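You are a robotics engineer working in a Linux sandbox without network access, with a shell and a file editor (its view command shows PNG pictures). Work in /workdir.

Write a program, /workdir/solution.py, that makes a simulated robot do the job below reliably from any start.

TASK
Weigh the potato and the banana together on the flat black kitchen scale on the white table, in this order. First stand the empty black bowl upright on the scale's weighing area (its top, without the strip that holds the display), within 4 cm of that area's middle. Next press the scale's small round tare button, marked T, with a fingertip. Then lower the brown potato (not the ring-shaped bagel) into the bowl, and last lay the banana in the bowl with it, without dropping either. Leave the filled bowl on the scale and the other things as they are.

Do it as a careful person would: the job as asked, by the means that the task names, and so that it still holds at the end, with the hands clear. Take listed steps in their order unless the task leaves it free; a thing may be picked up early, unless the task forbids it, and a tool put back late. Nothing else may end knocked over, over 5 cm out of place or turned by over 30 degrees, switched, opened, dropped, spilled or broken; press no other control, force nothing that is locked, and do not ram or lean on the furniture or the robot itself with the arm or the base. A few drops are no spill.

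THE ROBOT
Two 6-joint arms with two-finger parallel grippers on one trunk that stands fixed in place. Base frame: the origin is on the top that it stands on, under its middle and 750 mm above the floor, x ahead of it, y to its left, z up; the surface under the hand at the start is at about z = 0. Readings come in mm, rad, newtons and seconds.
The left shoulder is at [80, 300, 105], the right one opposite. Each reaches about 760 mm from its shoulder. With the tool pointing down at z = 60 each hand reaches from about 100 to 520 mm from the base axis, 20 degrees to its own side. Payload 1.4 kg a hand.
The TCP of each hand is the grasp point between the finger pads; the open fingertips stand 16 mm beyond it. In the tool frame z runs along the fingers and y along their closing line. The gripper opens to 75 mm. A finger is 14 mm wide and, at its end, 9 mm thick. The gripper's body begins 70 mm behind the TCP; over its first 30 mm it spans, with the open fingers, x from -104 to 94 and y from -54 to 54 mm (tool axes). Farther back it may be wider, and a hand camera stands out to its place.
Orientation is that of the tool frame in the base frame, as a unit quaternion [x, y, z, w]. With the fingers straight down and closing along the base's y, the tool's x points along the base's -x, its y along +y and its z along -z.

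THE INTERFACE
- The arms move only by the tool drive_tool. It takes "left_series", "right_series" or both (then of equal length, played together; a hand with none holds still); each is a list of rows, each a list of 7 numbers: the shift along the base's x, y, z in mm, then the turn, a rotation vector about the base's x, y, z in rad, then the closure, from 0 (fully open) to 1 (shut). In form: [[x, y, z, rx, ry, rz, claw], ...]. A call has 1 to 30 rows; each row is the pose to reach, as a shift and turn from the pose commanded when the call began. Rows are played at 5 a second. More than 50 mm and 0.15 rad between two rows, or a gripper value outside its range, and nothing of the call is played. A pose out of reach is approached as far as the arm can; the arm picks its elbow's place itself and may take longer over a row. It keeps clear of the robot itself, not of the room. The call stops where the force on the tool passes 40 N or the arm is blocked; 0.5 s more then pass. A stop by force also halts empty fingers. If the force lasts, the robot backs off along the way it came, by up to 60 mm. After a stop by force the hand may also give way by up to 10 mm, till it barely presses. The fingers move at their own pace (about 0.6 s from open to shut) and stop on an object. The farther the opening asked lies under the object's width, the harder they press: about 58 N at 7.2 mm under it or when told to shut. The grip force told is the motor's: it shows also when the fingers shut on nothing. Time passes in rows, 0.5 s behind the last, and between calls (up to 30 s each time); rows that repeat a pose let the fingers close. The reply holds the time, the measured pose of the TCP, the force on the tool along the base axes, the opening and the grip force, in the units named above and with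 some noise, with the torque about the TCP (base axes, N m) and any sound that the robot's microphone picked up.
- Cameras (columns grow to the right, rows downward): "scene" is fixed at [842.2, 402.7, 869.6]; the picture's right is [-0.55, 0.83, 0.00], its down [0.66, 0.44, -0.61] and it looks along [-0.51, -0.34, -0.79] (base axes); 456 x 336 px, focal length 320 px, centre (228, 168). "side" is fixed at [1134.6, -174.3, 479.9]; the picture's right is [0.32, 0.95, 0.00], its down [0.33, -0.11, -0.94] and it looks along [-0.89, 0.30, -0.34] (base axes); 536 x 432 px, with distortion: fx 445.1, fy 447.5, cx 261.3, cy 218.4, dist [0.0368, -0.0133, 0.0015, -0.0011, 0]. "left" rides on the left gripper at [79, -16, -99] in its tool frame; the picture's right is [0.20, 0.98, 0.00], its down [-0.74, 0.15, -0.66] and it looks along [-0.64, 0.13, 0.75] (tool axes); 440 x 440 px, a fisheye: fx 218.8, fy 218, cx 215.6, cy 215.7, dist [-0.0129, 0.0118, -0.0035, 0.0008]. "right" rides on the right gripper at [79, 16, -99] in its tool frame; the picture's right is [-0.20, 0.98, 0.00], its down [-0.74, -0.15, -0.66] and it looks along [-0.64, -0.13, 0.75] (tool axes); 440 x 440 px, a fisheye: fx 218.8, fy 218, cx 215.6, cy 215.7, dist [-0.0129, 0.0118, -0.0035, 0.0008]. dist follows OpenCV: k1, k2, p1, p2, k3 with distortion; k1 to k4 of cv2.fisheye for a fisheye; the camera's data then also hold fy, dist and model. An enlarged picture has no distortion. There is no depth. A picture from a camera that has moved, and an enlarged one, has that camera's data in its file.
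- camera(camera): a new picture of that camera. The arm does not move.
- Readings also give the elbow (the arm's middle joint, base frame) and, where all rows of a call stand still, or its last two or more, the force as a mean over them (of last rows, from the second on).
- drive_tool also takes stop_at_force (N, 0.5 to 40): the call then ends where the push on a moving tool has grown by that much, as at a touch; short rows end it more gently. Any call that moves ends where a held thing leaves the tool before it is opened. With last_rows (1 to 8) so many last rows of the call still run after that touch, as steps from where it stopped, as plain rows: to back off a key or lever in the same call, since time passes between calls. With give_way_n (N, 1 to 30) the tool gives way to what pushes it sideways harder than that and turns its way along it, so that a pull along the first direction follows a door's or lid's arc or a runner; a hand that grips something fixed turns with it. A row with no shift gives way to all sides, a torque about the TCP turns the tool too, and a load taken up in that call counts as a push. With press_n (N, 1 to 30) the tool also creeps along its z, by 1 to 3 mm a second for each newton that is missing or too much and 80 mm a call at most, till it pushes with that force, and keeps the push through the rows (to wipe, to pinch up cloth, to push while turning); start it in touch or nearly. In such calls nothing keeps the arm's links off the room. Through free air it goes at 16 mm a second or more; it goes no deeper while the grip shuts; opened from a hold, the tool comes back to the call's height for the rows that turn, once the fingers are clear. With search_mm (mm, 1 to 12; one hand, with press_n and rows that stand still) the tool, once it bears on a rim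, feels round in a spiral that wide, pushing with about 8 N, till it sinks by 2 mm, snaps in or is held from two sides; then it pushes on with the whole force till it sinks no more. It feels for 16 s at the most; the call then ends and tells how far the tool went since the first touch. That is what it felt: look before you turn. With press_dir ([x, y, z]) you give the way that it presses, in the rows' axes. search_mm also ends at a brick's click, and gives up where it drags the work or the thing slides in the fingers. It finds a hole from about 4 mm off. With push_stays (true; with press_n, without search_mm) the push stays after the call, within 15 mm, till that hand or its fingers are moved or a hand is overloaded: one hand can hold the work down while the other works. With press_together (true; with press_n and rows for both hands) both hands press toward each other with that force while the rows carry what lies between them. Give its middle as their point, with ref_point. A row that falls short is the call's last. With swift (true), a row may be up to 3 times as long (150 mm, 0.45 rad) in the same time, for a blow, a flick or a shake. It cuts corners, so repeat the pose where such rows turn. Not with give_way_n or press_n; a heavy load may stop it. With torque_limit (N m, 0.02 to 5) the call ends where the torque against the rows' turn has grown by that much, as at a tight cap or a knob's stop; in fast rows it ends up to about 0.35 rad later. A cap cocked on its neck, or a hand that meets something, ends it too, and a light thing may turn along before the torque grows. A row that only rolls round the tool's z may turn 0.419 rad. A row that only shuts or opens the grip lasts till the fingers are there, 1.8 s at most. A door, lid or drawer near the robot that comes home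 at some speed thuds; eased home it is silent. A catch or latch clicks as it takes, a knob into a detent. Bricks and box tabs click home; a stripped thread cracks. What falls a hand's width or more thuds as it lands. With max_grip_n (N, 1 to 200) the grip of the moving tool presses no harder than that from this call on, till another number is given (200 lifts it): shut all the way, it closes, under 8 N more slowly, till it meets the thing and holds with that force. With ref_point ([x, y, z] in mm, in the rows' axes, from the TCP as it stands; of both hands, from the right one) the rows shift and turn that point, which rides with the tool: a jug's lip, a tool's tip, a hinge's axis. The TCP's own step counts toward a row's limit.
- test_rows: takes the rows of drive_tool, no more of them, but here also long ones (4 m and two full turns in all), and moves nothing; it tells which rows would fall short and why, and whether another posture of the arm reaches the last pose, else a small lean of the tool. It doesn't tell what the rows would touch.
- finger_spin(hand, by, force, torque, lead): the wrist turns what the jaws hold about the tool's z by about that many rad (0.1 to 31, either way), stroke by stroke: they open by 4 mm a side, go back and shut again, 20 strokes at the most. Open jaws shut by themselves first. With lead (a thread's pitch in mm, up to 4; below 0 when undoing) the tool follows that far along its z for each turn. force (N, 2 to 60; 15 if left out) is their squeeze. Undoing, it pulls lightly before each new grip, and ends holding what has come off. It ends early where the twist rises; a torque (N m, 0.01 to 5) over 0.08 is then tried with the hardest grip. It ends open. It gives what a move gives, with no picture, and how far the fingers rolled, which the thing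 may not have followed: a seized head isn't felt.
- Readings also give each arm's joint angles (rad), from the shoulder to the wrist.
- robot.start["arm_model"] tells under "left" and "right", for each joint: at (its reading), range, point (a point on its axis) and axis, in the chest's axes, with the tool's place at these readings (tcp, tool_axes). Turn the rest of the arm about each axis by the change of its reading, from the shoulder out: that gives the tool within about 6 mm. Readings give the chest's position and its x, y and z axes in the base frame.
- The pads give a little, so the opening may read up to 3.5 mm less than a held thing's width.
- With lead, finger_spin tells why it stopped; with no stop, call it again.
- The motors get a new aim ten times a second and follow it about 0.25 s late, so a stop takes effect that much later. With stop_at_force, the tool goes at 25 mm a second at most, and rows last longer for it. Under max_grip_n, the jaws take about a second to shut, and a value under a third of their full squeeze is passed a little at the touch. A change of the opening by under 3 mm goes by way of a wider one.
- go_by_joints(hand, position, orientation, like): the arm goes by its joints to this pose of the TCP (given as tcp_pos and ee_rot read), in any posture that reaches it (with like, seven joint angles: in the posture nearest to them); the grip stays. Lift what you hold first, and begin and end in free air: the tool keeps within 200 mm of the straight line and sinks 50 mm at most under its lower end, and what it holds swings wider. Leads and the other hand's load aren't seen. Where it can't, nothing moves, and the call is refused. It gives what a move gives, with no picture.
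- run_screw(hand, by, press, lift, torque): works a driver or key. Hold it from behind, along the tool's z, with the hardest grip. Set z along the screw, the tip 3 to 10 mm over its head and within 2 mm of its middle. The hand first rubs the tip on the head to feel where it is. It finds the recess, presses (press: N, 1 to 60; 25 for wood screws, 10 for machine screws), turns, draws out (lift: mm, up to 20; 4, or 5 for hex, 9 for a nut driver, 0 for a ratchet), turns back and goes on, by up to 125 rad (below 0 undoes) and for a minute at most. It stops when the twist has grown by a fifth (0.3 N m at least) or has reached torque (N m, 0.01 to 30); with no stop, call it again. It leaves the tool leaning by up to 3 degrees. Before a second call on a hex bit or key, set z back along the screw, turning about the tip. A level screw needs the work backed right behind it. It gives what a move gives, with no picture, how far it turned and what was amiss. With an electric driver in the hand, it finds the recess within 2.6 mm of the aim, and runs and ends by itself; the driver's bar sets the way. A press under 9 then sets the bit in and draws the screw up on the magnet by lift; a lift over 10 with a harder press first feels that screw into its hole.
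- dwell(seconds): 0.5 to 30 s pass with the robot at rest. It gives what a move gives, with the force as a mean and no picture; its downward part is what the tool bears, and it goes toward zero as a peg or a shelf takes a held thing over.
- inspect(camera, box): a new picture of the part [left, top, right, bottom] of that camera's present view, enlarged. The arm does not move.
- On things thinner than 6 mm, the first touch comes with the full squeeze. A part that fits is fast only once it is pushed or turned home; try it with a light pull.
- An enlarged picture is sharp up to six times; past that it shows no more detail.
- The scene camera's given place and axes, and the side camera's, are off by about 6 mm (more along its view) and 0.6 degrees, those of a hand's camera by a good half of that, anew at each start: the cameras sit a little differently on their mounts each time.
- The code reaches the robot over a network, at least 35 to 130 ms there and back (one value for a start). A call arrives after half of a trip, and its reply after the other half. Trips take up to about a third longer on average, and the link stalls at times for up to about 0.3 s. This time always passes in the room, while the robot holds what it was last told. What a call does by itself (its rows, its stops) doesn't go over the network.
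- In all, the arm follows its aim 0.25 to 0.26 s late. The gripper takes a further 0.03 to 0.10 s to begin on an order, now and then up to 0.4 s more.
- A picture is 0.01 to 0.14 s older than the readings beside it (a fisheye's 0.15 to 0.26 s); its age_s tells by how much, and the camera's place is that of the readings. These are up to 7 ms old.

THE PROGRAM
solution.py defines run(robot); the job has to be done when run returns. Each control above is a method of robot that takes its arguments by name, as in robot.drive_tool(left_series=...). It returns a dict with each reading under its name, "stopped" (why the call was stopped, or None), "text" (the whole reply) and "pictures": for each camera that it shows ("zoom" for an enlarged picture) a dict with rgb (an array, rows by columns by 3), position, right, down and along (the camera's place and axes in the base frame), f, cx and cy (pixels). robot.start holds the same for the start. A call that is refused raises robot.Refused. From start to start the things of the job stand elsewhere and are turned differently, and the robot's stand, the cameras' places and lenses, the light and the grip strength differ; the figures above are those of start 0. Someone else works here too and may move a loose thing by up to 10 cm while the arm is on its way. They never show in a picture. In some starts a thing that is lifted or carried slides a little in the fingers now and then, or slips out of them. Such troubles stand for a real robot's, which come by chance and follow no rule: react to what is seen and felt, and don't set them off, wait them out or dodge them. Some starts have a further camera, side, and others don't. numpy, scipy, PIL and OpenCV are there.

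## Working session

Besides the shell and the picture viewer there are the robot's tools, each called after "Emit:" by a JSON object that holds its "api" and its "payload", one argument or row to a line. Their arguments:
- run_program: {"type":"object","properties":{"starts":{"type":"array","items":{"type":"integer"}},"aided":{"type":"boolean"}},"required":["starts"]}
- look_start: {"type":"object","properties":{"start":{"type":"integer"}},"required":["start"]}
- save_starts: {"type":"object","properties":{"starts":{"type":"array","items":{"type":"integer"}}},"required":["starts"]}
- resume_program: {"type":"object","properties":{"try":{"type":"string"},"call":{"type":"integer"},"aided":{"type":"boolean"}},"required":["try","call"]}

Start 0 reads:
clock: 0.0
left_tcp_pos: [399.3, 297.2, 121.6]
left_ee_rot: [-0.003, 1.0, -0.003, 0.004]
left_contact_force: [-0.1, 0.7, -0.1]
left_moment: [0.04, -0.01, -0.01]
left_opening: 74.9
left_grip_force: 0.1
left_joint angles: [0.005, 0.431, 0.0, 1.312, 1.393, 1.566, 0.01]
left_elbow: [190.7, 298.9, 344.2]
right_tcp_pos: [398.6, -296.8, 130.9]
right_ee_rot: [0.003, 1.0, 0.004, 0.002]
right_contact_force: [-0.4, 0.3, -0.3]
right_moment: [0.01, 0.03, -0.01]
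right_opening: 75.1
right_grip_force: 0.1
right_joint angles: [0.003, 0.433, 0.0, 1.272, 1.433, 1.562, 0.009]
right_elbow: [189.6, -298.5, 345.1]
chest position: [0.1, 0.0, 105.0]
chest axes: [[1.0, 0.0, 0.0], [0.0, 1.0, 0.0], [0.0, 0.0, 1.0]]
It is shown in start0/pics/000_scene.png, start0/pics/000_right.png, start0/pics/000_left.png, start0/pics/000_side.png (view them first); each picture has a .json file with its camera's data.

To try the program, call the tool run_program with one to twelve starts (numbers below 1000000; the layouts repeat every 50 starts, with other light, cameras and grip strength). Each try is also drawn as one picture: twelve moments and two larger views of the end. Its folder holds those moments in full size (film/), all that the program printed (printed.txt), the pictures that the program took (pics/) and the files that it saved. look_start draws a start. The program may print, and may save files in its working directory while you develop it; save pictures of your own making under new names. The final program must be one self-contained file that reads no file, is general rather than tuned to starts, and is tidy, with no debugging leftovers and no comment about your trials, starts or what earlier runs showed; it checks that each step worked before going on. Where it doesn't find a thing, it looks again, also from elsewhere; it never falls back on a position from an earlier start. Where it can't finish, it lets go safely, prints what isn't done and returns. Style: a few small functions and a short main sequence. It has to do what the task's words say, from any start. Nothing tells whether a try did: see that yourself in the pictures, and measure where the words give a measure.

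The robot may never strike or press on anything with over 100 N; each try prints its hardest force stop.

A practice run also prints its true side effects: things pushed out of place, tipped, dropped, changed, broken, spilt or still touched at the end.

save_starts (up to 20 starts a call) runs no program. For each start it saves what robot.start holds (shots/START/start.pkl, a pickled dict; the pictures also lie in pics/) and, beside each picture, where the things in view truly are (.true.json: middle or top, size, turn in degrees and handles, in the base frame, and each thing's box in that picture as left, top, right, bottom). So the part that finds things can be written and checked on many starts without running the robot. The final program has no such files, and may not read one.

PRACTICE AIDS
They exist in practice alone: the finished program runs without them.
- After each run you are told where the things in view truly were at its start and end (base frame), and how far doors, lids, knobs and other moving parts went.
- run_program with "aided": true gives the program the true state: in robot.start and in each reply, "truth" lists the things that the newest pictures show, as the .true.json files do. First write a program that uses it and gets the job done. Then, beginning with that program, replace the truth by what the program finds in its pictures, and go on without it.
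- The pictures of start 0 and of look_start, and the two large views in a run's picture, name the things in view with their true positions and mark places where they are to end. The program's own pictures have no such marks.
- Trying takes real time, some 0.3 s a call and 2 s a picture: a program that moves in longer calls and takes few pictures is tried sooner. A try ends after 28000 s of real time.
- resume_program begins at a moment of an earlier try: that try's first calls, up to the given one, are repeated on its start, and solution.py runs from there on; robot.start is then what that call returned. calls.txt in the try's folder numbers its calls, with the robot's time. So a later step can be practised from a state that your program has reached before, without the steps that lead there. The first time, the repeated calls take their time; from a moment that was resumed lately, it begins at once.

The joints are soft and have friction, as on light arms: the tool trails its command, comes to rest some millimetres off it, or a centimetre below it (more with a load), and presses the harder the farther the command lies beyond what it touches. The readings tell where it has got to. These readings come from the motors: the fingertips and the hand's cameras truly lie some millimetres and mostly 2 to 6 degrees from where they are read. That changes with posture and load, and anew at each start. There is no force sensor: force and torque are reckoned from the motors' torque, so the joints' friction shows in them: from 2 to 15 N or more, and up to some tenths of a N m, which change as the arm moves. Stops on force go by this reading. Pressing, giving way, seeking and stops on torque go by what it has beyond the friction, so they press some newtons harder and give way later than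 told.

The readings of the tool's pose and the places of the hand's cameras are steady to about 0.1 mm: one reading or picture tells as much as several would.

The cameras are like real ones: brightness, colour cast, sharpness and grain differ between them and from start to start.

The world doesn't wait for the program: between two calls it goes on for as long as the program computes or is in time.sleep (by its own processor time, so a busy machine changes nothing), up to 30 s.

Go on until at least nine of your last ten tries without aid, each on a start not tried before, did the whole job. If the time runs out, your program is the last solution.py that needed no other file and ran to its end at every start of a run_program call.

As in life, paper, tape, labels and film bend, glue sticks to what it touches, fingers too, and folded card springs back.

```bash
cd /workdir; ls -laR . | head -50; for f in start0/pics/*.json; do echo $f; cat $f; echo; done; nproc; free -g; python3 -V; pip list 2>/dev/null
```

```text
.:
total 16
drwxr-xr-x  4 agent agent 4096 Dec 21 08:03 .
drwxr-xr-x 22 root  root  4096 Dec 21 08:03 ..
drwxr-xr-x  2 agent agent 4096 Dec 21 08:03 pics
drwxr-xr-x  3 agent agent 4096 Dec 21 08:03 start0

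./pics:
total 8
drwxr-xr-x 2 agent agent 4096 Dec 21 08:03 .
drwxr-xr-x 4 agent agent 4096 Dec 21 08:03 ..

./start0:
total 12
drwxr-xr-x 3 agent agent 4096 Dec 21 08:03 .
drwxr-xr-x 4 agent agent 4096 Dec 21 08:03 ..
drwxr-xr-x 2 agent agent 4096 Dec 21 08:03 pics

./start0/pics:
total 980
drwxr-xr-x 2 agent agent   4096 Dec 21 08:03 .
drwxr-xr-x 3 agent agent   4096 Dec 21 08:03 ..
-rw-r--r-- 1 agent agent    273 Jan  1  1970 000_left.json
-rw-r--r-- 1 agent agent 235480 Jan  1  1970 000_left.png
-rw-r--r-- 1 agent agent    270 Jan  1  1970 000_right.json
-rw-r--r-- 1 agent agent 233550 Jan  1  1970 000_right.png
-rw-r--r-- 1 agent agent    194 Jan  1  1970 000_scene.json
-rw-r--r-- 1 agent agent 224763 Jan  1  1970 000_scene.png
-rw-r--r-- 1 agent agent    273 Jan  1  1970 000_side.json
-rw-r--r-- 1 agent agent 276473 Jan  1  1970 000_side.png
start0/pics/000_left.json
{"position": [319.5, 280.6, 220.8], "right": [-0.2077, 0.9781, -0.0073], "down": [0.7343, 0.1608, 0.6596], "along": [0.6464, 0.1317, -0.7516], "f": 218.8, "cx": 215.6, "cy": 215.7, "fy": 218.0, "dist": [-0.0129, 0.0118, -0.0035, 0.0008], "model": "fisheye", "age_s": 0.199}
start0/pics/000_right.json
{"position": [320.5, -281.6, 230.9], "right": [0.2081, 0.9781, 0.0071], "down": [0.7355, -0.1613, 0.658], "along": [0.6448, -0.1317, -0.753], "f": 218.8, "cx": 215.6, "cy": 215.7, "fy": 218.0, "dist": [-0.0129, 0.0118, -0.0035, 0.0008], "model": "fisheye", "age_s": 0.2}
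start0/pics/000_scene.json
{"position": [842.2, 402.7, 869.6], "right": [-0.553, 0.8332, 0.0], "down": [0.6608, 0.4386, -0.6091], "along": [-0.5075, -0.3368, -0.7931], "f": 320.1, "cx": 228.0, "cy": 168.0, "age_s": 0.068}
start0/pics/000_side.json
{"position": [1134.6, -174.3, 479.9], "right": [0.32, 0.9474, 0.0], "down": [0.3267, -0.1103, -0.9387], "along": [-0.8893, 0.3004, -0.3449], "f": 445.1, "cx": 261.3, "cy": 218.4, "fy": 447.5, "dist": [0.0368, -0.0133, 0.0015, -0.0011, 0], "model": "radial", "age_s": 0.054}
2
               total        used        free      shared  buff/cache   available
Mem:               3           0           3           0           0           3
Swap:              0           0           0
Python 3.13.15
```

View /workdir/start0/pics/000_scene.png

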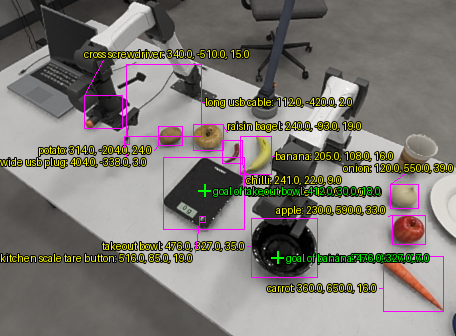

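View /workdir/start0/pics/000_right.png

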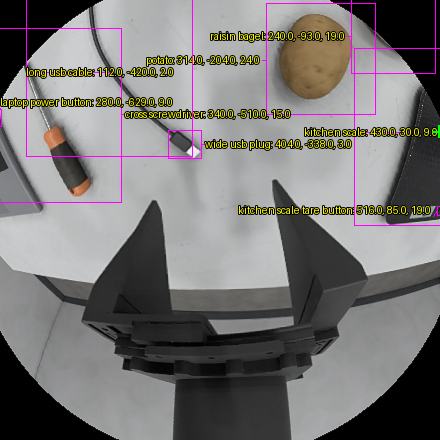

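View /workdir/start0/pics/000_left.png

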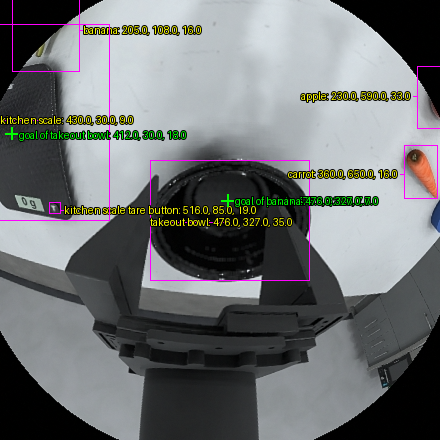

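View /workdir/start0/pics/000_side.png

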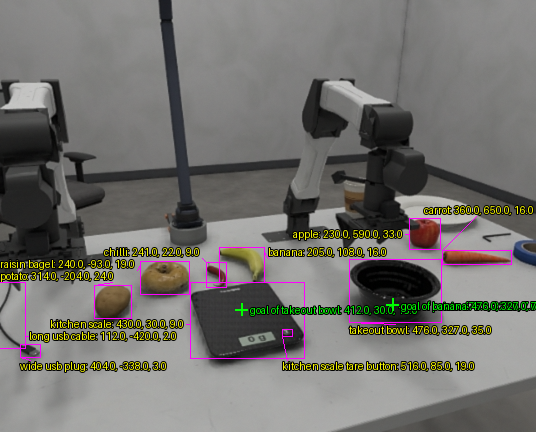

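Emit:
{"api": "save_starts", "payload": {
  "starts": [0,1,2,3,4,5,6,7,8,9,10,11,12,13,14,15,16,17,18,19]
}}

```text
shots/0: start.pkl, pics/000_scene.true.json, pics/000_right.true.json, pics/000_left.true.json, pics/000_side.true.json
shots/1: start.pkl, pics/000_scene.true.json, pics/000_right.true.json, pics/000_left.true.json, pics/000_side.true.json
shots/2: start.pkl, pics/000_scene.true.json, pics/000_right.true.json, pics/000_left.true.json, pics/000_side.true.json
shots/3: start.pkl, pics/000_scene.true.json, pics/000_right.true.json, pics/000_left.true.json, pics/000_side.true.json
shots/4: start.pkl, pics/000_scene.true.json, pics/000_right.true.json, pics/000_left.true.json, pics/000_side.true.json
shots/5: start.pkl, pics/000_scene.true.json, pics/000_right.true.json, pics/000_left.true.json, pics/000_side.true.json
shots/6: start.pkl, pics/000_scene.true.json, pics/000_right.true.json, pics/000_left.true.json, pics/000_side.true.json
shots/7: start.pkl, pics/000_scene.true.json, pics/000_right.true.json, pics/000_left.true.json, pics/000_side.true.json
shots/8: start.pkl, pics/000_scene.true.json, pics/000_right.true.json, pics/000_left.true.json, pics/000_side.true.json
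shots/9: start.pkl, pics/000_scene.true.json, pics/000_right.true.json, pics/000_left.true.json, pics/000_side.true.json
shots/10: start.pkl, pics/000_scene.true.json, pics/000_right.true.json, pics/000_left.true.json, pics/000_side.true.json
shots/11: start.pkl, pics/000_scene.true.json, pics/000_right.true.json, pics/000_left.true.json, pics/000_side.true.json
shots/12: start.pkl, pics/000_scene.true.json, pics/000_right.true.json, pics/000_left.true.json, pics/000_side.true.json
shots/13: start.pkl, pics/000_scene.true.json, pics/000_right.true.json, pics/000_left.true.json, pics/000_side.true.json
shots/14: start.pkl, pics/000_scene.true.json, pics/000_right.true.json, pics/000_left.true.json, pics/000_side.true.json
shots/15: start.pkl, pics/000_scene.true.json, pics/000_right.true.json, pics/000_left.true.json, pics/000_side.true.json
shots/16: start.pkl, pics/000_scene.true.json, pics/000_right.true.json, pics/000_left.true.json, pics/000_side.true.json
shots/17: start.pkl, pics/000_scene.true.json, pics/000_right.true.json, pics/000_left.true.json, pics/000_side.true.json
shots/18: start.pkl, pics/000_scene.true.json, pics/000_right.true.json, pics/000_left.true.json, pics/000_side.true.json
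shots/19: start.pkl, pics/000_scene.true.json, pics/000_right.true.json, pics/000_left.true.json, pics/000_side.true.json
```

```bash
cd /workdir; ls shots shots/0 shots/0/pics; cat shots/0/pics/000_scene.true.json; python3 -c "
import numpy, scipy, cv2, PIL; print(numpy.__version__, scipy.__version__, cv2.__version__, PIL.__version__)
import pickle
s=pickle.load(open('shots/0/start.pkl','rb'))
for k,v in s.items():
    if k=='pictures':
        for c,p in v.items(): print(c,{a:(b if a!='rgb' else b.shape) for a,b in p.items()})
    else: print(k,v)
"; python3 -c "import matplotlib" ; python3 -c "import torch"; python3 -c "import sklearn"; which gcc g++ cc
```

```text
shots:
0
1
10
11
12
13
14
15
16
17
18
19
2
3
4
5
6
7
8
9

shots/0:
pics
start.pkl

shots/0/pics:
000_left.json
000_left.png
000_left.true.json
000_right.json
000_right.png
000_right.true.json
000_scene.json
000_scene.png
000_scene.true.json
000_side.json
000_side.png
000_side.true.json
{"time_s": 0.0, "things": [{"name": "takeout bowl", "centre": [476.0, 327.0, 35.0], "size": [171.0, 171.0, 70.0], "yaw": 170.0, "tilt": 0, "foot_top_z": [0.0, 70.0], "box": [251, 218, 317, 277]}, {"name": "kitchen scale pan", "top": [412.0, 30.0, 18.0], "size": [146.0, 140.0], "yaw": 90.0}, {"name": "kitchen scale tare button", "centre": [516.0, 85.0, 19.0], "handles": [[516.0, 85.0, 21.0]], "moves": "slides", "axis": [0.0, 0.0, -1.0], "now": -0.0, "shut_open": [0.0, 2.0], "box": [199, 216, 205, 222]}, {"name": "potato", "centre": [314.0, -204.0, 24.0], "size": [85.0, 61.0, 48.0], "yaw": 154.0, "tilt": 0, "foot_top_z": [0.0, 48.0], "box": [158, 126, 182, 145]}, {"name": "banana", "centre": [205.0, 108.0, 16.0], "corners": [[144.0, 52.0, 18.0], [304.0, 98.0, 16.0], [263.0, 128.0, 14.0], [143.0, 90.0, 13.0]], "top_z": 35.0, "box":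 [240, 136, 271, 174]}, {"name": "wide usb plug", "centre": [404.0, -338.0, 3.0], "size": [36.0, 15.0, 7.0], "yaw": 40.0, "tilt": 0, "foot_top_z": [0.0, 7.0], "box": [124, 136, 129, 144]}, {"name": "cross screwdriver", "centre": [340.0, -510.0, 15.0], "size": [204.0, 34.0, 31.0], "yaw": -172.0, "tilt": 0, "foot_top_z": [0.0, 31.0], "handles": [[396.0, -502.0, 15.0]], "box": [84, 95, 122, 128]}, {"name": "raisin bagel", "centre": [240.0, -93.0, 19.0], "corners": [[257.0, -142.0, 15.0], [289.0, -69.0, 16.0], [219.0, -45.0, 21.0], [192.0, -113.0, 21.0]], "top_z": 42.0, "box": [193, 124, 223, 150]}, {"name": "kitchen scale", "centre": [430.0, 30.0, 9.0], "size": [170.0, 220.0, 18.0], "yaw": 90.0, "tilt": 0, "foot_top_z": [0.0, 18.0], "box": [163, 157, 244, 229]}, {"name": "chilli", "centre": [241.0, 22.0, 9.0], "size": [110.0, 37.0, 18.0], "yaw": 180.0, "tilt": 1, "foot_top_z": [-1.0, 19.0], "box": [222, 140, 242, 163]}, {"name": "long usb cable", "centre": [112.0, -420.0, 2.0], "corners": [[-86.0, -474.0, 2.0], [390.0, -350.0, 2.0], [390.0, -350.0, 2.0], [-88.0, -365.0, 2.0]], "top_z": 2.0, "box": [126, 64, 201, 136]}, {"name": "carrot", "centre": [360.0, 650.0, 16.0], "size": [167.0, 33.0, 32.0], "yaw": -105.0, "tilt": 0, "foot_top_z": [0.0, 32.0], "box": [383, 256, 443, 311]}, {"name": "apple", "centre": [230.0, 590.0, 33.0], "size": [75.0, 75.0, 65.0], "yaw": -150.0, "tilt": 0, "foot_top_z": [0.0, 65.0], "box": [392, 215, 425, 244]}, {"name": "laptop power button", "centre": [280.0, -629.0, 9.0], "handles": [[280.0, -628.0, 9.0]], "moves": "slides", "axis": [0.0, -1.0, 0.0], "now": -0.0, "shut_open": [0.0, 2.0]}, {"name": "onion", "centre": [120.0, 550.0, 39.0], "size": [74.0, 74.0, 78.0], "yaw": -170.0, "tilt": 0, "foot_top_z": [0.0, 78.0], "box": [390, 184, 418, 208]}]}2.3.5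 1.16.1 4.12.0 12.3.0
stopped None
text clock: 0.0
left_tcp_pos: [399.3, 297.2, 121.6]
left_ee_rot: [-0.003, 1.0, -0.003, 0.004]
left_contact_force: [-0.1, 0.7, -0.1]
left_moment: [0.04, -0.01, -0.01]
left_opening: 74.9
left_grip_force: 0.1
left_joint angles: [0.005, 0.431, 0.0, 1.312, 1.393, 1.566, 0.01]
left_elbow: [190.7, 298.9, 344.2]
right_tcp_pos: [398.6, -296.8, 130.9]
right_ee_rot: [0.003, 1.0, 0.004, 0.002]
right_contact_force: [-0.4, 0.3, -0.3]
right_moment: [0.01, 0.03, -0.01]
right_opening: 75.1
right_grip_force: 0.1
right_joint angles: [0.003, 0.433, 0.0, 1.272, 1.433, 1.562, 0.009]
right_elbow: [189.6, -298.5, 345.1]
chest position: [0.1, 0.0, 105.0]
chest axes: [[1.0, 0.0, 0.0], [0.0, 1.0, 0.0], [0.0, 0.0, 1.0]]
clock 0.0
left_tcp_pos [399.3, 297.2, 121.6]
left_ee_rot [-0.003, 1.0, -0.003, 0.004]
left_contact_force [-0.1, 0.7, -0.1]
left_moment [0.04, -0.01, -0.01]
left_opening 74.9
left_grip_force 0.1
left_joint angles [0.005, 0.431, 0.0, 1.312, 1.393, 1.566, 0.01]
left_elbow [190.7, 298.9, 344.2]
right_tcp_pos [398.6, -296.8, 130.9]
right_ee_rot [0.003, 1.0, 0.004, 0.002]
right_contact_force [-0.4, 0.3, -0.3]
right_moment [0.01, 0.03, -0.01]
right_opening 75.1
right_grip_force 0.1
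right_joint angles [0.003, 0.433, 0.0, 1.272, 1.433, 1.562, 0.009]
right_elbow [189.6, -298.5, 345.1]
chest position [0.1, 0.0, 105.0]
chest axes [[1.0, 0.0, 0.0], [0.0, 1.0, 0.0], [0.0, 0.0, 1.0]]
scene {'position': array([842.2, 402.7, 869.6]), 'right': array([-0.553 ,  0.8332,  0.    ]), 'down': array([ 0.6608,  0.4386, -0.6091]), 'along': array([-0.5075, -0.3368, -0.7931]), 'f': 320.1, 'cx': 228.0, 'cy': 168.0, 'age_s': 0.068, 'rgb': (336, 456, 3)}
right {'position': array([ 320.5, -281.6,  230.9]), 'right': array([0.2081, 0.9781, 0.0071]), 'down': array([ 0.7355, -0.1613,  0.658 ]), 'along': array([ 0.6448, -0.1317, -0.753 ]), 'f': 218.8, 'cx': 215.6, 'cy': 215.7, 'fy': 218.0, 'dist': array([-0.0129,  0.0118, -0.0035,  0.0008]), 'model': 'fisheye', 'age_s': 0.2, 'rgb': (440, 440, 3)}
left {'position': array([319.5, 280.6, 220.8]), 'right': array([-0.2077,  0.9781, -0.0073]), 'down': array([0.7343, 0.1608, 0.6596]), 'along': array([ 0.6464,  0.1317, -0.7516]), 'f': 218.8, 'cx': 215.6, 'cy': 215.7, 'fy': 218.0, 'dist': array([-0.0129,  0.0118, -0.0035,  0.0008]), 'model': 'fisheye', 'age_s': 0.199, 'rgb': (440, 440, 3)}
side {'position': array([1134.6, -174.3,  479.9]), 'right': array([0.32  , 0.9474, 0.    ]), 'down': array([ 0.3267, -0.1103, -0.9387]), 'along': array([-0.8893,  0.3004, -0.3449]), 'f': 445.1, 'cx': 261.3, 'cy': 218.4, 'fy': 447.5, 'dist': array([ 0.0368, -0.0133,  0.0015, -0.0011,  0.    ]), 'model': 'radial', 'age_s': 0.054, 'rgb': (432, 536, 3)}
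arm_model {'left': {'at': [0.00454, 0.43057, 0.0, 1.31249, 1.39225, 1.56573, 0.0096], 'range': [[-2.58309, 3.01942], [-1.53589, 2.05949], [0.0, 0.0], [0.03491, 3.05433], [-1.53589, 1.53589], [0.03491, 3.10669], [-2.05949, 2.05949]], 'point': [[60.0, 300.0, -40.9], [80.0, 299.9, 0.0], [80.0, 299.9, 0.0], [190.2, 299.4, 239.9], [441.8, 298.2, 257.1], [481.8, 298.1, 183.3], [442.5, 298.1, 147.8]], 'axis': [[0.0, 0.0, -1.0], [0.0046, 1.0, 0.0], [0.0, 0.0, 0.0], [0.0046, 1.0, 0.0], [0.0046, 1.0, 0.0], [1.0, -0.0046, 0.0064], [-0.0063, 0.0051, 1.0]], 'slides': [False, False, False, False, False, False, False], 'tcp': [399.4, 297.2, 16.5], 'tool_axes': [[-1.0, -0.0051, -0.0063], [-0.005, 1.0, -0.0051], [0.0063, -0.0051, -1.0]]}, 'right': {'at': [0.00401, 0.43302, 0.0, 1.27217, 1.43222, 1.56277, 0.00925], 'range': [[-2.58309, 3.01942], [-1.53589, 2.05949], [0.0, 0.0], [0.03491, 3.05433], [-1.53589, 1.53589], [0.03491, 3.10669], [-2.05949, 2.05949]], 'point': [[60.0, -300.0, -40.9], [80.0, -299.9, 0.0], [80.0, -299.9, 0.0], [190.8, -299.5, 239.7], [441.6, -298.5, 266.3], [481.4, -298.3, 192.4], [442.0, -298.2, 157.0]], 'axis': [[0.0, 0.0, 1.0], [-0.004, 1.0, 0.0], [0.0, 0.0, 0.0], [-0.004, 1.0, 0.0], [-0.004, 1.0, 0.0], [-1.0, -0.004, -0.004], [0.004, 0.008, -1.0]], 'slides': [False, False, False, False, False, False, False], 'tcp': [398.6, -296.9, 25.8], 'tool_axes': [[-1.0, 0.0052, -0.004], [0.0052, 1.0, 0.008], [0.004, 0.008, -1.0]]}}Traceback (most recent call last):
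  File "<string>", line 1, in <module>
    import matplotlib
ModuleNotFoundError: No module named 'matplotlib'
Traceback (most recent call last):
  File "<string>", line 1, in <module>
    import torch
ModuleNotFoundError: No module named 'torch'
Traceback (most recent call last):
  File "<string>", line 1, in <module>
    import sklearn
ModuleNotFoundError: No module named 'sklearn'
which: no gcc in (/usr/local/sbin:/usr/local/bin:/usr/sbin:/usr/bin:/sbin:/bin)
which: no g++ in (/usr/local/sbin:/usr/local/bin:/usr/sbin:/usr/bin:/sbin:/bin)
which: no cc in (/usr/local/sbin:/usr/local/bin:/usr/sbin:/usr/bin:/sbin:/bin)
```

```bash
cd /workdir; mkdir -p dev view; cat > dev/mont.py <<'E'
import sys,pickle,numpy as np,cv2
def load(s): return pickle.load(open(f'/workdir/shots/{s}/start.pkl','rb'))
def mont(ims,cols,path,labels=None):
    h=max(i.shape[0] for i in ims); w=max(i.shape[1] for i in ims)
    rows=(len(ims)+cols-1)//cols
    out=np.zeros((rows*h,cols*w,3),np.uint8)
    for k,i in enumerate(ims):
        if i.ndim==2: i=np.dstack([i]*3)
        i=np.ascontiguousarray(i).copy()
        if labels: cv2.putText(i,str(labels[k]),(4,18),0,0.6,(255,0,0),2)
        out[k//cols*h:k//cols*h+i.shape[0],k%cols*w:k%cols*w+i.shape[1]]=i
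    cv2.imwrite(path,out[...,::-1])
if __name__=='__main__':
    cam=sys.argv[1]; ss=[int(a) for a in sys.argv[3:]]
    ims=[load(s)['pictures'][cam]['rgb'] for s in ss]
    mont(ims,4,sys.argv[2],ss)
E
python3 dev/mont.py scene view/a.png 0 1 2 3 4 5 6 7 8 9 10 11
python3 - <<'E'
import json,pickle,glob
for s in range(20):
    T={}
    for f in glob.glob(f'/workdir/shots/{s}/pics/*.true.json'):
        for t in json.load(open(f))['things']: T[t['name']]=t
    st=pickle.load(open(f'/workdir/shots/{s}/start.pkl','rb'))
    print(s,list(st['pictures']),st['pictures']['scene']['position'],st['pictures']['scene']['f'],st['pictures']['scene']['rgb'].shape,st['left_tcp_pos'],st['right_tcp_pos'])
    for n in ['takeout bowl','kitchen scale','kitchen scale pan','kitchen scale tare button','potato','banana']:
        t=T.get(n)
        print('   ',n,{k:v for k,v in t.items() if k in('centre','top','size','yaw','corners','top_z')} if t else None)
    print('   ',[(n,t['centre'][:2]) for n,t in T.items() if 'centre' in t and n not in ['takeout bowl','kitchen scale','kitchen scale pan','kitchen scale tare button','potato','banana']])
E
```

```text
0 ['scene', 'right', 'left', 'side'] [842.2 402.7 869.6] 320.1 (336, 456, 3) [399.3, 297.2, 121.6] [398.6, -296.8, 130.9]
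    takeout bowl {'centre': [476.0, 327.0, 35.0], 'size': [171.0, 171.0, 70.0], 'yaw': 170.0}
    kitchen scale {'centre': [430.0, 30.0, 9.0], 'size': [170.0, 220.0, 18.0], 'yaw': 90.0}
    kitchen scale pan {'top': [412.0, 30.0, 18.0], 'size': [146.0, 140.0], 'yaw': 90.0}
    kitchen scale tare button {'centre': [516.0, 85.0, 19.0]}
    potato {'centre': [314.0, -204.0, 24.0], 'size': [85.0, 61.0, 48.0], 'yaw': 154.0}
    banana {'centre': [205.0, 108.0, 16.0], 'corners': [[144.0, 52.0, 18.0], [304.0, 98.0, 16.0], [263.0, 128.0, 14.0], [143.0, 90.0, 13.0]], 'top_z': 35.0}
    [('wide usb plug', [404.0, -338.0]), ('cross screwdriver', [340.0, -510.0]), ('raisin bagel', [240.0, -93.0]), ('chilli', [241.0, 22.0]), ('long usb cable', [112.0, -420.0]), ('carrot', [360.0, 650.0]), ('apple', [230.0, 590.0]), ('laptop power button', [280.0, -629.0]), ('onion', [120.0, 550.0])]
1 ['scene', 'right', 'left', 'side'] [ 104.3 -169.7 1013.4] 381.4 (336, 456, 3) [396.7, 296.9, 132.7] [399.6, -297.5, 130.9]
    takeout bowl {'centre': [240.0, 309.0, 35.0], 'size': [171.0, 171.0, 70.0], 'yaw': 125.0}
    kitchen scale {'centre': [430.0, 30.0, 9.0], 'size': [170.0, 220.0, 18.0], 'yaw': 90.0}
    kitchen scale pan {'top': [412.0, 30.0, 18.0], 'size': [146.0, 140.0], 'yaw': 90.0}
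    kitchen scale tare button {'centre': [516.0, 85.0, 19.0]}
    potato {'centre': [358.0, -155.0, 24.0], 'size': [85.0, 61.0, 48.0], 'yaw': -81.0}
    banana {'centre': [205.0, 108.0, 16.0], 'corners': [[144.0, 52.0, 18.0], [304.0, 98.0, 16.0], [263.0, 128.0, 14.0], [143.0, 90.0, 13.0]], 'top_z': 35.0}
    [('wide usb plug', [404.0, -338.0]), ('cross screwdriver', [340.0, -510.0]), ('raisin bagel', [240.0, -93.0]), ('chilli', [241.0, 22.0]), ('long usb cable', [112.0, -420.0]), ('carrot', [360.0, 650.0]), ('apple', [230.0, 590.0]), ('laptop power button', [280.0, -629.0]), ('onion', [120.0, 550.0])]
2 ['scene', 'right', 'left', 'side'] [ 190.9 -217.9 1088.2] 447.8 (336, 456, 3) [399.1, 297.9, 126.6] [398.2, -297.2, 131.0]
    takeout bowl {'centre': [444.0, 270.0, 35.0], 'size': [171.0, 171.0, 70.0], 'yaw': -180.0}
    kitchen scale {'centre': [380.0, 30.0, 9.0], 'size': [170.0, 220.0, 18.0], 'yaw': 90.0}
    kitchen scale pan {'top': [362.0, 30.0, 18.0], 'size': [146.0, 140.0], 'yaw': 90.0}
    kitchen scale tare button {'centre': [466.0, 85.0, 19.0]}
    potato {'centre': [384.0, -125.0, 24.0], 'size': [85.0, 61.0, 48.0], 'yaw': 127.0}
    banana {'centre': [155.0, 108.0, 16.0], 'corners': [[94.0, 52.0, 18.0], [254.0, 98.0, 16.0], [213.0, 128.0, 14.0], [93.0, 90.0, 13.0]], 'top_z': 35.0}
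    [('wide usb plug', [354.0, -338.0]), ('cross screwdriver', [290.0, -510.0]), ('raisin bagel', [190.0, -93.0]), ('carrot', [310.0, 650.0]), ('chilli', [191.0, 22.0]), ('apple', [180.0, 590.0]), ('long usb cable', [62.0, -420.0]), ('laptop power button', [230.0, -629.0]), ('onion', [70.0, 550.0])]
3 ['scene', 'right', 'left', 'side'] [ 363.9 -225.5 1087.4] 461.6 (336, 456, 3) [398.7, 297.2, 133.4] [397.4, -297.0, 131.9]
    takeout bowl {'centre': [448.0, 273.0, 35.0], 'size': [171.0, 171.0, 70.0], 'yaw': 79.0}
    kitchen scale {'centre': [380.0, -20.0, 9.0], 'size': [170.0, 220.0, 18.0], 'yaw': 90.0}
    kitchen scale pan {'top': [362.0, -20.0, 18.0], 'size': [146.0, 140.0], 'yaw': 90.0}
    kitchen scale tare button {'centre': [466.0, 35.0, 19.0]}
    potato {'centre': [288.0, -174.0, 24.0], 'size': [85.0, 61.0, 48.0], 'yaw': 4.0}
    banana {'centre': [155.0, 58.0, 16.0], 'corners': [[94.0, 2.0, 18.0], [254.0, 48.0, 16.0], [213.0, 78.0, 14.0], [93.0, 40.0, 13.0]], 'top_z': 35.0}
    [('wide usb plug', [354.0, -388.0]), ('raisin bagel', [190.0, -143.0]), ('cross screwdriver', [290.0, -560.0]), ('carrot', [310.0, 600.0]), ('apple', [180.0, 540.0]), ('chilli', [191.0, -28.0]), ('onion', [70.0, 500.0]), ('long usb cable', [62.0, -470.0])]
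4 ['scene', 'right', 'left', 'side'] [  96.7  -72.1 1112.6] 341.2 (336, 456, 3) [398.5, 297.3, 132.2] [398.4, -297.9, 131.1]
    takeout bowl {'centre': [497.0, 217.0, 35.0], 'size': [171.0, 171.0, 70.0], 'yaw': -19.0}
    kitchen scale {'centre': [430.0, -20.0, 9.0], 'size': [170.0, 220.0, 18.0], 'yaw': 90.0}
    kitchen scale pan {'top': [412.0, -20.0, 18.0], 'size': [146.0, 140.0], 'yaw': 90.0}
    kitchen scale tare button {'centre': [516.0, 35.0, 19.0]}
    potato {'centre': [241.0, -283.0, 24.0], 'size': [85.0, 61.0, 48.0], 'yaw': 92.0}
    banana {'centre': [205.0, 58.0, 16.0], 'corners': [[144.0, 2.0, 18.0], [304.0, 48.0, 16.0], [263.0, 78.0, 14.0], [143.0, 40.0, 13.0]], 'top_z': 35.0}
    [('wide usb plug', [404.0, -388.0]), ('raisin bagel', [240.0, -143.0]), ('cross screwdriver', [340.0, -560.0]), ('carrot', [360.0, 600.0]), ('apple', [230.0, 540.0]), ('chilli', [241.0, -28.0]), ('long usb cable', [112.0, -470.0]), ('onion', [120.0, 500.0]), ('laptop power button', [280.0, -679.0]), ('tape wad', [5.0, -458.0])]
5 ['scene', 'right', 'left', 'side'] [ 248.9 -123.4 1096.2] 342.7 (336, 456, 3) [399.6, 297.4, 113.5] [399.0, -297.8, 131.0]
    takeout bowl {'centre': [336.0, 330.0, 35.0], 'size': [171.0, 171.0, 70.0], 'yaw': 36.0}
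    kitchen scale {'centre': [430.0, 30.0, 9.0], 'size': [170.0, 220.0, 18.0], 'yaw': 90.0}
    kitchen scale pan {'top': [412.0, 30.0, 18.0], 'size': [146.0, 140.0], 'yaw': 90.0}
    kitchen scale tare button {'centre': [516.0, 85.0, 19.0]}
    potato {'centre': [296.0, -249.0, 24.0], 'size': [85.0, 61.0, 48.0], 'yaw': -117.0}
    banana {'centre': [205.0, 108.0, 16.0], 'corners': [[144.0, 52.0, 18.0], [304.0, 98.0, 16.0], [263.0, 128.0, 14.0], [143.0, 90.0, 13.0]], 'top_z': 35.0}
    [('wide usb plug', [404.0, -338.0]), ('cross screwdriver', [340.0, -510.0]), ('raisin bagel', [240.0, -93.0]), ('chilli', [241.0, 22.0]), ('long usb cable', [112.0, -420.0]), ('carrot', [360.0, 650.0]), ('apple', [230.0, 590.0]), ('laptop power button', [280.0, -629.0]), ('onion', [120.0, 550.0]), ('tape wad', [5.0, -408.0])]
6 ['scene', 'right', 'left', 'side'] [ 247.8  -93.7 1056.9] 312.3 (336, 456, 3) [398.9, 297.1, 132.0] [398.3, -297.5, 131.1]
    takeout bowl {'centre': [390.0, -253.0, 35.0], 'size': [171.0, 171.0, 70.0], 'yaw': 112.0}
    kitchen scale {'centre': [220.0, 20.0, 9.0], 'size': [170.0, 220.0, 18.0], 'yaw': -90.0}
    kitchen scale pan {'top': [238.0, 20.0, 18.0], 'size': [146.0, 140.0], 'yaw': -90.0}
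    kitchen scale tare button {'centre': [134.0, -35.0, 19.0]}
    potato {'centre': [405.0, 239.0, 24.0], 'size': [85.0, 61.0, 48.0], 'yaw': -168.0}
    banana {'centre': [445.0, -58.0, 16.0], 'corners': [[506.0, -2.0, 18.0], [346.0, -48.0, 16.0], [387.0, -78.0, 14.0], [507.0, -40.0, 13.0]], 'top_z': 35.0}
    [('raisin bagel', [410.0, 143.0]), ('wide usb plug', [246.0, 388.0]), ('long usb cable', [538.0, 470.0]), ('onion', [530.0, -500.0]), ('apple', [420.0, -540.0]), ('chilli', [409.0, 28.0]), ('cross screwdriver', [310.0, 560.0]), ('carrot', [290.0, -600.0]), ('slim usb plug', [736.0, 400.0]), ('laptop power button', [370.0, 679.0])]
7 ['scene', 'right', 'left', 'side'] [  88.1 -207.5 1090.7] 312.0 (336, 456, 3) [399.1, 297.3, 131.7] [398.5, -297.3, 130.9]
    takeout bowl {'centre': [396.0, 321.0, 35.0], 'size': [171.0, 171.0, 70.0], 'yaw': -23.0}
    kitchen scale {'centre': [380.0, 80.0, 9.0], 'size': [170.0, 220.0, 18.0], 'yaw': 90.0}
    kitchen scale pan {'top': [362.0, 80.0, 18.0], 'size': [146.0, 140.0], 'yaw': 90.0}
    kitchen scale tare button {'centre': [466.0, 135.0, 19.0]}
    potato {'centre': [259.0, -195.0, 24.0], 'size': [85.0, 61.0, 48.0], 'yaw': 108.0}
    banana {'centre': [155.0, 158.0, 16.0], 'corners': [[94.0, 102.0, 18.0], [254.0, 148.0, 16.0], [213.0, 178.0, 14.0], [93.0, 140.0, 13.0]], 'top_z': 35.0}
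    [('wide usb plug', [354.0, -288.0]), ('cross screwdriver', [290.0, -460.0]), ('chilli', [191.0, 72.0]), ('raisin bagel', [190.0, -43.0]), ('laptop power button', [230.0, -579.0]), ('long usb cable', [62.0, -370.0]), ('carrot', [310.0, 700.0]), ('apple', [180.0, 640.0])]
8 ['scene', 'right', 'left', 'side'] [ 174.3  -70.8 1021.8] 428.3 (336, 456, 3) [397.1, 297.1, 132.6] [397.7, -297.6, 131.1]
    takeout bowl {'centre': [408.0, -147.0, 35.0], 'size': [171.0, 171.0, 70.0], 'yaw': 174.0}
    kitchen scale {'centre': [220.0, 120.0, 9.0], 'size': [170.0, 220.0, 18.0], 'yaw': -90.0}
    kitchen scale pan {'top': [238.0, 120.0, 18.0], 'size': [146.0, 140.0], 'yaw': -90.0}
    kitchen scale tare button {'centre': [134.0, 65.0, 19.0]}
    potato {'centre': [244.0, 332.0, 24.0], 'size': [85.0, 61.0, 48.0], 'yaw': 40.0}
    banana {'centre': [445.0, 42.0, 16.0], 'corners': [[506.0, 98.0, 18.0], [346.0, 52.0, 16.0], [387.0, 22.0, 14.0], [507.0, 60.0, 13.0]], 'top_z': 35.0}
    [('raisin bagel', [410.0, 243.0]), ('apple', [420.0, -440.0]), ('onion', [530.0, -400.0]), ('chilli', [409.0, 128.0]), ('carrot', [290.0, -500.0]), ('wide usb plug', [246.0, 488.0]), ('paper cup', [670.0, -380.0]), ('long usb cable', [538.0, 570.0]), ('dinner plate', [600.0, -600.0]), ('hex key', [390.0, -670.0])]
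9 ['scene', 'right', 'left', 'side'] [ 216.7  -44.3 1038.3] 298.5 (336, 456, 3) [398.1, 297.2, 131.7] [398.2, -297.4, 131.2]
    takeout bowl {'centre': [391.0, -161.0, 35.0], 'size': [171.0, 171.0, 70.0], 'yaw': 64.0}
    kitchen scale {'centre': [220.0, 120.0, 9.0], 'size': [170.0, 220.0, 18.0], 'yaw': -90.0}
    kitchen scale pan {'top': [238.0, 120.0, 18.0], 'size': [146.0, 140.0], 'yaw': -90.0}
    kitchen scale tare button {'centre': [134.0, 65.0, 19.0]}
    potato {'centre': [231.0, 371.0, 24.0], 'size': [85.0, 61.0, 48.0], 'yaw': 9.0}
    banana {'centre': [445.0, 42.0, 16.0], 'corners': [[506.0, 98.0, 18.0], [346.0, 52.0, 16.0], [387.0, 22.0, 14.0], [507.0, 60.0, 13.0]], 'top_z': 35.0}
    [('raisin bagel', [410.0, 243.0]), ('apple', [420.0, -440.0]), ('onion', [530.0, -400.0]), ('chilli', [409.0, 128.0]), ('carrot', [290.0, -500.0]), ('wide usb plug', [246.0, 488.0]), ('paper cup', [670.0, -380.0]), ('long usb cable', [538.0, 570.0]), ('dinner plate', [600.0, -600.0]), ('hex key', [390.0, -670.0])]
10 ['scene', 'right', 'left', 'side'] [   8.2   56.7 1025. ] 347.2 (336, 456, 3) [396.8, 297.4, 133.0] [398.4, -298.5, 131.1]
    takeout bowl {'centre': [377.0, 164.0, 35.0], 'size': [171.0, 171.0, 70.0], 'yaw': -180.0}
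    kitchen scale {'centre': [380.0, -20.0, 9.0], 'size': [170.0, 220.0, 18.0], 'yaw': 90.0}
    kitchen scale pan {'top': [362.0, -20.0, 18.0], 'size': [146.0, 140.0], 'yaw': 90.0}
    kitchen scale tare button {'centre': [466.0, 35.0, 19.0]}
    potato {'centre': [431.0, -216.0, 24.0], 'size': [85.0, 61.0, 48.0], 'yaw': 12.0}
    banana {'centre': [155.0, 58.0, 16.0], 'corners': [[94.0, 2.0, 18.0], [254.0, 48.0, 16.0], [213.0, 78.0, 14.0], [93.0, 40.0, 13.0]], 'top_z': 35.0}
    [('wide usb plug', [354.0, -388.0]), ('raisin bagel', [190.0, -143.0]), ('cross screwdriver', [290.0, -560.0]), ('carrot', [310.0, 600.0]), ('apple', [180.0, 540.0]), ('chilli', [191.0, -28.0]), ('onion', [70.0, 500.0]), ('long usb cable', [62.0, -470.0])]
11 ['scene', 'right', 'left', 'side'] [  94.5  128.3 1101. ] 363.3 (336, 456, 3) [398.7, 297.8, 126.5] [399.3, -297.6, 130.8]
    takeout bowl {'centre': [416.0, 299.0, 35.0], 'size': [171.0, 171.0, 70.0], 'yaw': 159.0}
    kitchen scale {'centre': [430.0, -20.0, 9.0], 'size': [170.0, 220.0, 18.0], 'yaw': 90.0}
    kitchen scale pan {'top': [412.0, -20.0, 18.0], 'size': [146.0, 140.0], 'yaw': 90.0}
    kitchen scale tare button {'centre': [516.0, 35.0, 19.0]}
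    potato {'centre': [510.0, -214.0, 24.0], 'size': [85.0, 61.0, 48.0], 'yaw': 67.0}
    banana {'centre': [205.0, 58.0, 16.0], 'corners': [[144.0, 2.0, 18.0], [304.0, 48.0, 16.0], [263.0, 78.0, 14.0], [143.0, 40.0, 13.0]], 'top_z': 35.0}
    [('wide usb plug', [404.0, -388.0]), ('raisin bagel', [240.0, -143.0]), ('cross screwdriver', [340.0, -560.0]), ('carrot', [360.0, 600.0]), ('apple', [230.0, 540.0]), ('chilli', [241.0, -28.0]), ('onion', [120.0, 500.0]), ('long usb cable', [112.0, -470.0]), ('laptop power button', [280.0, -679.0]), ('tape wad', [5.0, -458.0])]
12 ['scene', 'right', 'left', 'side'] [ 101.8  291.2 1162.1] 395.9 (336, 456, 3) [398.8, 296.8, 132.9] [397.1, -297.5, 131.8]
    takeout bowl {'centre': [426.0, 396.0, 35.0], 'size': [171.0, 171.0, 70.0], 'yaw': 142.0}
    kitchen scale {'centre': [430.0, 30.0, 9.0], 'size': [170.0, 220.0, 18.0], 'yaw': 90.0}
    kitchen scale pan {'top': [412.0, 30.0, 18.0], 'size': [146.0, 140.0], 'yaw': 90.0}
    kitchen scale tare button {'centre': [516.0, 85.0, 19.0]}
    potato {'centre': [266.0, -287.0, 24.0], 'size': [85.0, 61.0, 48.0], 'yaw': -72.0}
    banana {'centre': [205.0, 108.0, 16.0], 'corners': [[144.0, 52.0, 18.0], [304.0, 98.0, 16.0], [263.0, 128.0, 14.0], [143.0, 90.0, 13.0]], 'top_z': 35.0}
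    [('wide usb plug', [404.0, -338.0]), ('cross screwdriver', [340.0, -510.0]), ('raisin bagel', [240.0, -93.0]), ('long usb cable', [112.0, -420.0]), ('chilli', [241.0, 22.0]), ('carrot', [360.0, 650.0]), ('apple', [230.0, 590.0]), ('laptop power button', [280.0, -629.0]), ('onion', [120.0, 550.0]), ('tape wad', [5.0, -408.0])]
13 ['scene', 'right', 'left', 'side'] [4.6650e+02 2.0000e-01 1.1038e+03] 427.4 (336, 456, 3) [399.3, 297.4, 124.7] [399.0, -297.8, 131.2]
    takeout bowl {'centre': [355.0, 311.0, 35.0], 'size': [171.0, 171.0, 70.0], 'yaw': 128.0}
    kitchen scale {'centre': [430.0, 30.0, 9.0], 'size': [170.0, 220.0, 18.0], 'yaw': 90.0}
    kitchen scale pan {'top': [412.0, 30.0, 18.0], 'size': [146.0, 140.0], 'yaw': 90.0}
    kitchen scale tare button {'centre': [516.0, 85.0, 19.0]}
    potato {'centre': [310.0, -296.0, 24.0], 'size': [85.0, 61.0, 48.0], 'yaw': -38.0}
    banana {'centre': [205.0, 108.0, 16.0], 'corners': [[144.0, 52.0, 18.0], [304.0, 98.0, 16.0], [263.0, 128.0, 14.0], [143.0, 90.0, 13.0]], 'top_z': 35.0}
    [('wide usb plug', [404.0, -338.0]), ('cross screwdriver', [340.0, -510.0]), ('raisin bagel', [240.0, -93.0]), ('chilli', [241.0, 22.0]), ('long usb cable', [112.0, -420.0]), ('carrot', [360.0, 650.0]), ('apple', [230.0, 590.0]), ('laptop power button', [280.0, -629.0]), ('onion', [120.0, 550.0]), ('tape wad', [5.0, -408.0])]
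14 ['scene', 'right', 'left', 'side'] [ 132.4  128.4 1128. ] 333.9 (336, 456, 3) [187.0, 625.5, 109.3] [398.6, -297.5, 130.8]
    takeout bowl {'centre': [331.0, 422.0, 35.0], 'size': [171.0, 171.0, 70.0], 'yaw': 82.0}
    kitchen scale None
    kitchen scale pan {'top': [412.0, 80.0, 18.0], 'size': [146.0, 140.0], 'yaw': 90.0}
    kitchen scale tare button {'centre': [516.0, 135.0, 19.0]}
    potato {'centre': [412.0, -190.0, 24.0], 'size': [85.0, 61.0, 48.0], 'yaw': 10.0}
    banana {'centre': [205.0, 158.0, 16.0], 'corners': [[144.0, 102.0, 18.0], [304.0, 148.0, 16.0], [263.0, 178.0, 14.0], [143.0, 140.0, 13.0]], 'top_z': 35.0}
    [('apple', [230.0, 640.0]), ('onion', [120.0, 600.0]), ('wide usb plug', [404.0, -288.0]), ('carrot', [360.0, 700.0]), ('cross screwdriver', [340.0, -460.0]), ('paper cup', [-20.0, 580.0]), ('dinner plate', [50.0, 800.0]), ('hex key', [260.0, 870.0]), ('raisin bagel', [240.0, -43.0]), ('long usb cable', [112.0, -370.0]), ('laptop power button', [280.0, -579.0])]
15 ['scene', 'right', 'left', 'side'] [ 387.8  361.1 1060.4] 280.9 (336, 456, 3) [397.7, 297.4, 132.0] [398.3, -297.5, 131.3]
    takeout bowl {'centre': [381.0, 368.0, 35.0], 'size': [171.0, 171.0, 70.0], 'yaw': -86.0}
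    kitchen scale {'centre': [430.0, 30.0, 9.0], 'size': [170.0, 220.0, 18.0], 'yaw': 90.0}
    kitchen scale pan {'top': [412.0, 30.0, 18.0], 'size': [146.0, 140.0], 'yaw': 90.0}
    kitchen scale tare button {'centre': [516.0, 85.0, 19.0]}
    potato {'centre': [247.0, -196.0, 24.0], 'size': [85.0, 61.0, 48.0], 'yaw': 143.0}
    banana {'centre': [205.0, 108.0, 16.0], 'corners': [[144.0, 52.0, 18.0], [304.0, 98.0, 16.0], [263.0, 128.0, 14.0], [143.0, 90.0, 13.0]], 'top_z': 35.0}
    [('wide usb plug', [404.0, -338.0]), ('cross screwdriver', [340.0, -510.0]), ('raisin bagel', [240.0, -93.0]), ('chilli', [241.0, 22.0]), ('long usb cable', [112.0, -420.0]), ('carrot', [360.0, 650.0]), ('apple', [230.0, 590.0]), ('laptop power button', [280.0, -629.0]), ('onion', [120.0, 550.0]), ('tape wad', [5.0, -408.0])]
16 ['scene', 'right', 'left', 'side'] [  12.2  405.1 1459.4] 461.6 (336, 456, 3) [398.5, 297.5, 131.5] [399.6, -297.9, 130.9]
    takeout bowl {'centre': [399.0, 354.0, 35.0], 'size': [171.0, 171.0, 70.0], 'yaw': 57.0}
    kitchen scale {'centre': [380.0, 80.0, 9.0], 'size': [170.0, 220.0, 18.0], 'yaw': 90.0}
    kitchen scale pan {'top': [362.0, 80.0, 18.0], 'size': [146.0, 140.0], 'yaw': 90.0}
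    kitchen scale tare button {'centre': [466.0, 135.0, 19.0]}
    potato {'centre': [270.0, -229.0, 24.0], 'size': [85.0, 61.0, 48.0], 'yaw': 111.0}
    banana {'centre': [155.0, 158.0, 16.0], 'corners': [[94.0, 102.0, 18.0], [254.0, 148.0, 16.0], [213.0, 178.0, 14.0], [93.0, 140.0, 13.0]], 'top_z': 35.0}
    [('wide usb plug', [354.0, -288.0]), ('cross screwdriver', [290.0, -460.0]), ('chilli', [191.0, 72.0]), ('raisin bagel', [190.0, -43.0]), ('laptop power button', [230.0, -579.0]), ('long usb cable', [62.0, -370.0]), ('carrot', [310.0, 700.0])]
17 ['scene', 'right', 'left', 'side'] [ 208.7  -70.1 1096.7] 339.7 (336, 456, 3) [399.1, 296.8, 125.7] [399.9, -297.6, 130.5]
    takeout bowl {'centre': [305.0, 351.0, 35.0], 'size': [171.0, 171.0, 70.0], 'yaw': 165.0}
    kitchen scale {'centre': [380.0, 30.0, 9.0], 'size': [170.0, 220.0, 18.0], 'yaw': 90.0}
    kitchen scale pan {'top': [362.0, 30.0, 18.0], 'size': [146.0, 140.0], 'yaw': 90.0}
    kitchen scale tare button {'centre': [466.0, 85.0, 19.0]}
    potato {'centre': [239.0, -208.0, 24.0], 'size': [85.0, 61.0, 48.0], 'yaw': 35.0}
    banana {'centre': [155.0, 108.0, 16.0], 'corners': [[94.0, 52.0, 18.0], [254.0, 98.0, 16.0], [213.0, 128.0, 14.0], [93.0, 90.0, 13.0]], 'top_z': 35.0}
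    [('wide usb plug', [354.0, -338.0]), ('cross screwdriver', [290.0, -510.0]), ('raisin bagel', [190.0, -93.0]), ('carrot', [310.0, 650.0]), ('chilli', [191.0, 22.0]), ('apple', [180.0, 590.0]), ('long usb cable', [62.0, -420.0]), ('onion', [70.0, 550.0])]
18 ['scene', 'right', 'left', 'side'] [ 193.  -124.8 1029.6] 410.0 (336, 456, 3) [399.6, 297.0, 114.1] [398.2, -297.7, 131.0]
    takeout bowl {'centre': [247.0, 311.0, 35.0], 'size': [171.0, 171.0, 70.0], 'yaw': 100.0}
    kitchen scale {'centre': [430.0, 30.0, 9.0], 'size': [170.0, 220.0, 18.0], 'yaw': 90.0}
    kitchen scale pan {'top': [412.0, 30.0, 18.0], 'size': [146.0, 140.0], 'yaw': 90.0}
    kitchen scale tare button {'centre': [516.0, 85.0, 19.0]}
    potato {'centre': [496.0, -196.0, 24.0], 'size': [85.0, 61.0, 48.0], 'yaw': 74.0}
    banana {'centre': [205.0, 108.0, 16.0], 'corners': [[144.0, 52.0, 18.0], [304.0, 98.0, 16.0], [263.0, 128.0, 14.0], [143.0, 90.0, 13.0]], 'top_z': 35.0}
    [('wide usb plug', [404.0, -338.0]), ('cross screwdriver', [340.0, -510.0]), ('raisin bagel', [240.0, -93.0]), ('chilli', [241.0, 22.0]), ('long usb cable', [112.0, -420.0]), ('carrot', [360.0, 650.0]), ('apple', [230.0, 590.0]), ('laptop power button', [280.0, -629.0]), ('onion', [120.0, 550.0]), ('tape wad', [5.0, -408.0])]
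19 ['scene', 'right', 'left', 'side'] [ 314.9   51.5 1067. ] 407.9 (336, 456, 3) [399.1, 297.8, 132.0] [399.1, -297.1, 131.2]
    takeout bowl {'centre': [248.0, 303.0, 35.0], 'size': [171.0, 171.0, 70.0], 'yaw': 146.0}
    kitchen scale {'centre': [380.0, 30.0, 9.0], 'size': [170.0, 220.0, 18.0], 'yaw': 90.0}
    kitchen scale pan {'top': [362.0, 30.0, 18.0], 'size': [146.0, 140.0], 'yaw': 90.0}
    kitchen scale tare button {'centre': [466.0, 85.0, 19.0]}
    potato {'centre': [256.0, -199.0, 24.0], 'size': [85.0, 61.0, 48.0], 'yaw': 116.0}
    banana {'centre': [155.0, 108.0, 16.0], 'corners': [[94.0, 52.0, 18.0], [254.0, 98.0, 16.0], [213.0, 128.0, 14.0], [93.0, 90.0, 13.0]], 'top_z': 35.0}
    [('wide usb plug', [354.0, -338.0]), ('cross screwdriver', [290.0, -510.0]), ('raisin bagel', [190.0, -93.0]), ('carrot', [310.0, 650.0]), ('chilli', [191.0, 22.0]), ('apple', [180.0, 590.0]), ('long usb cable', [62.0, -420.0]), ('onion', [70.0, 550.0])]
```

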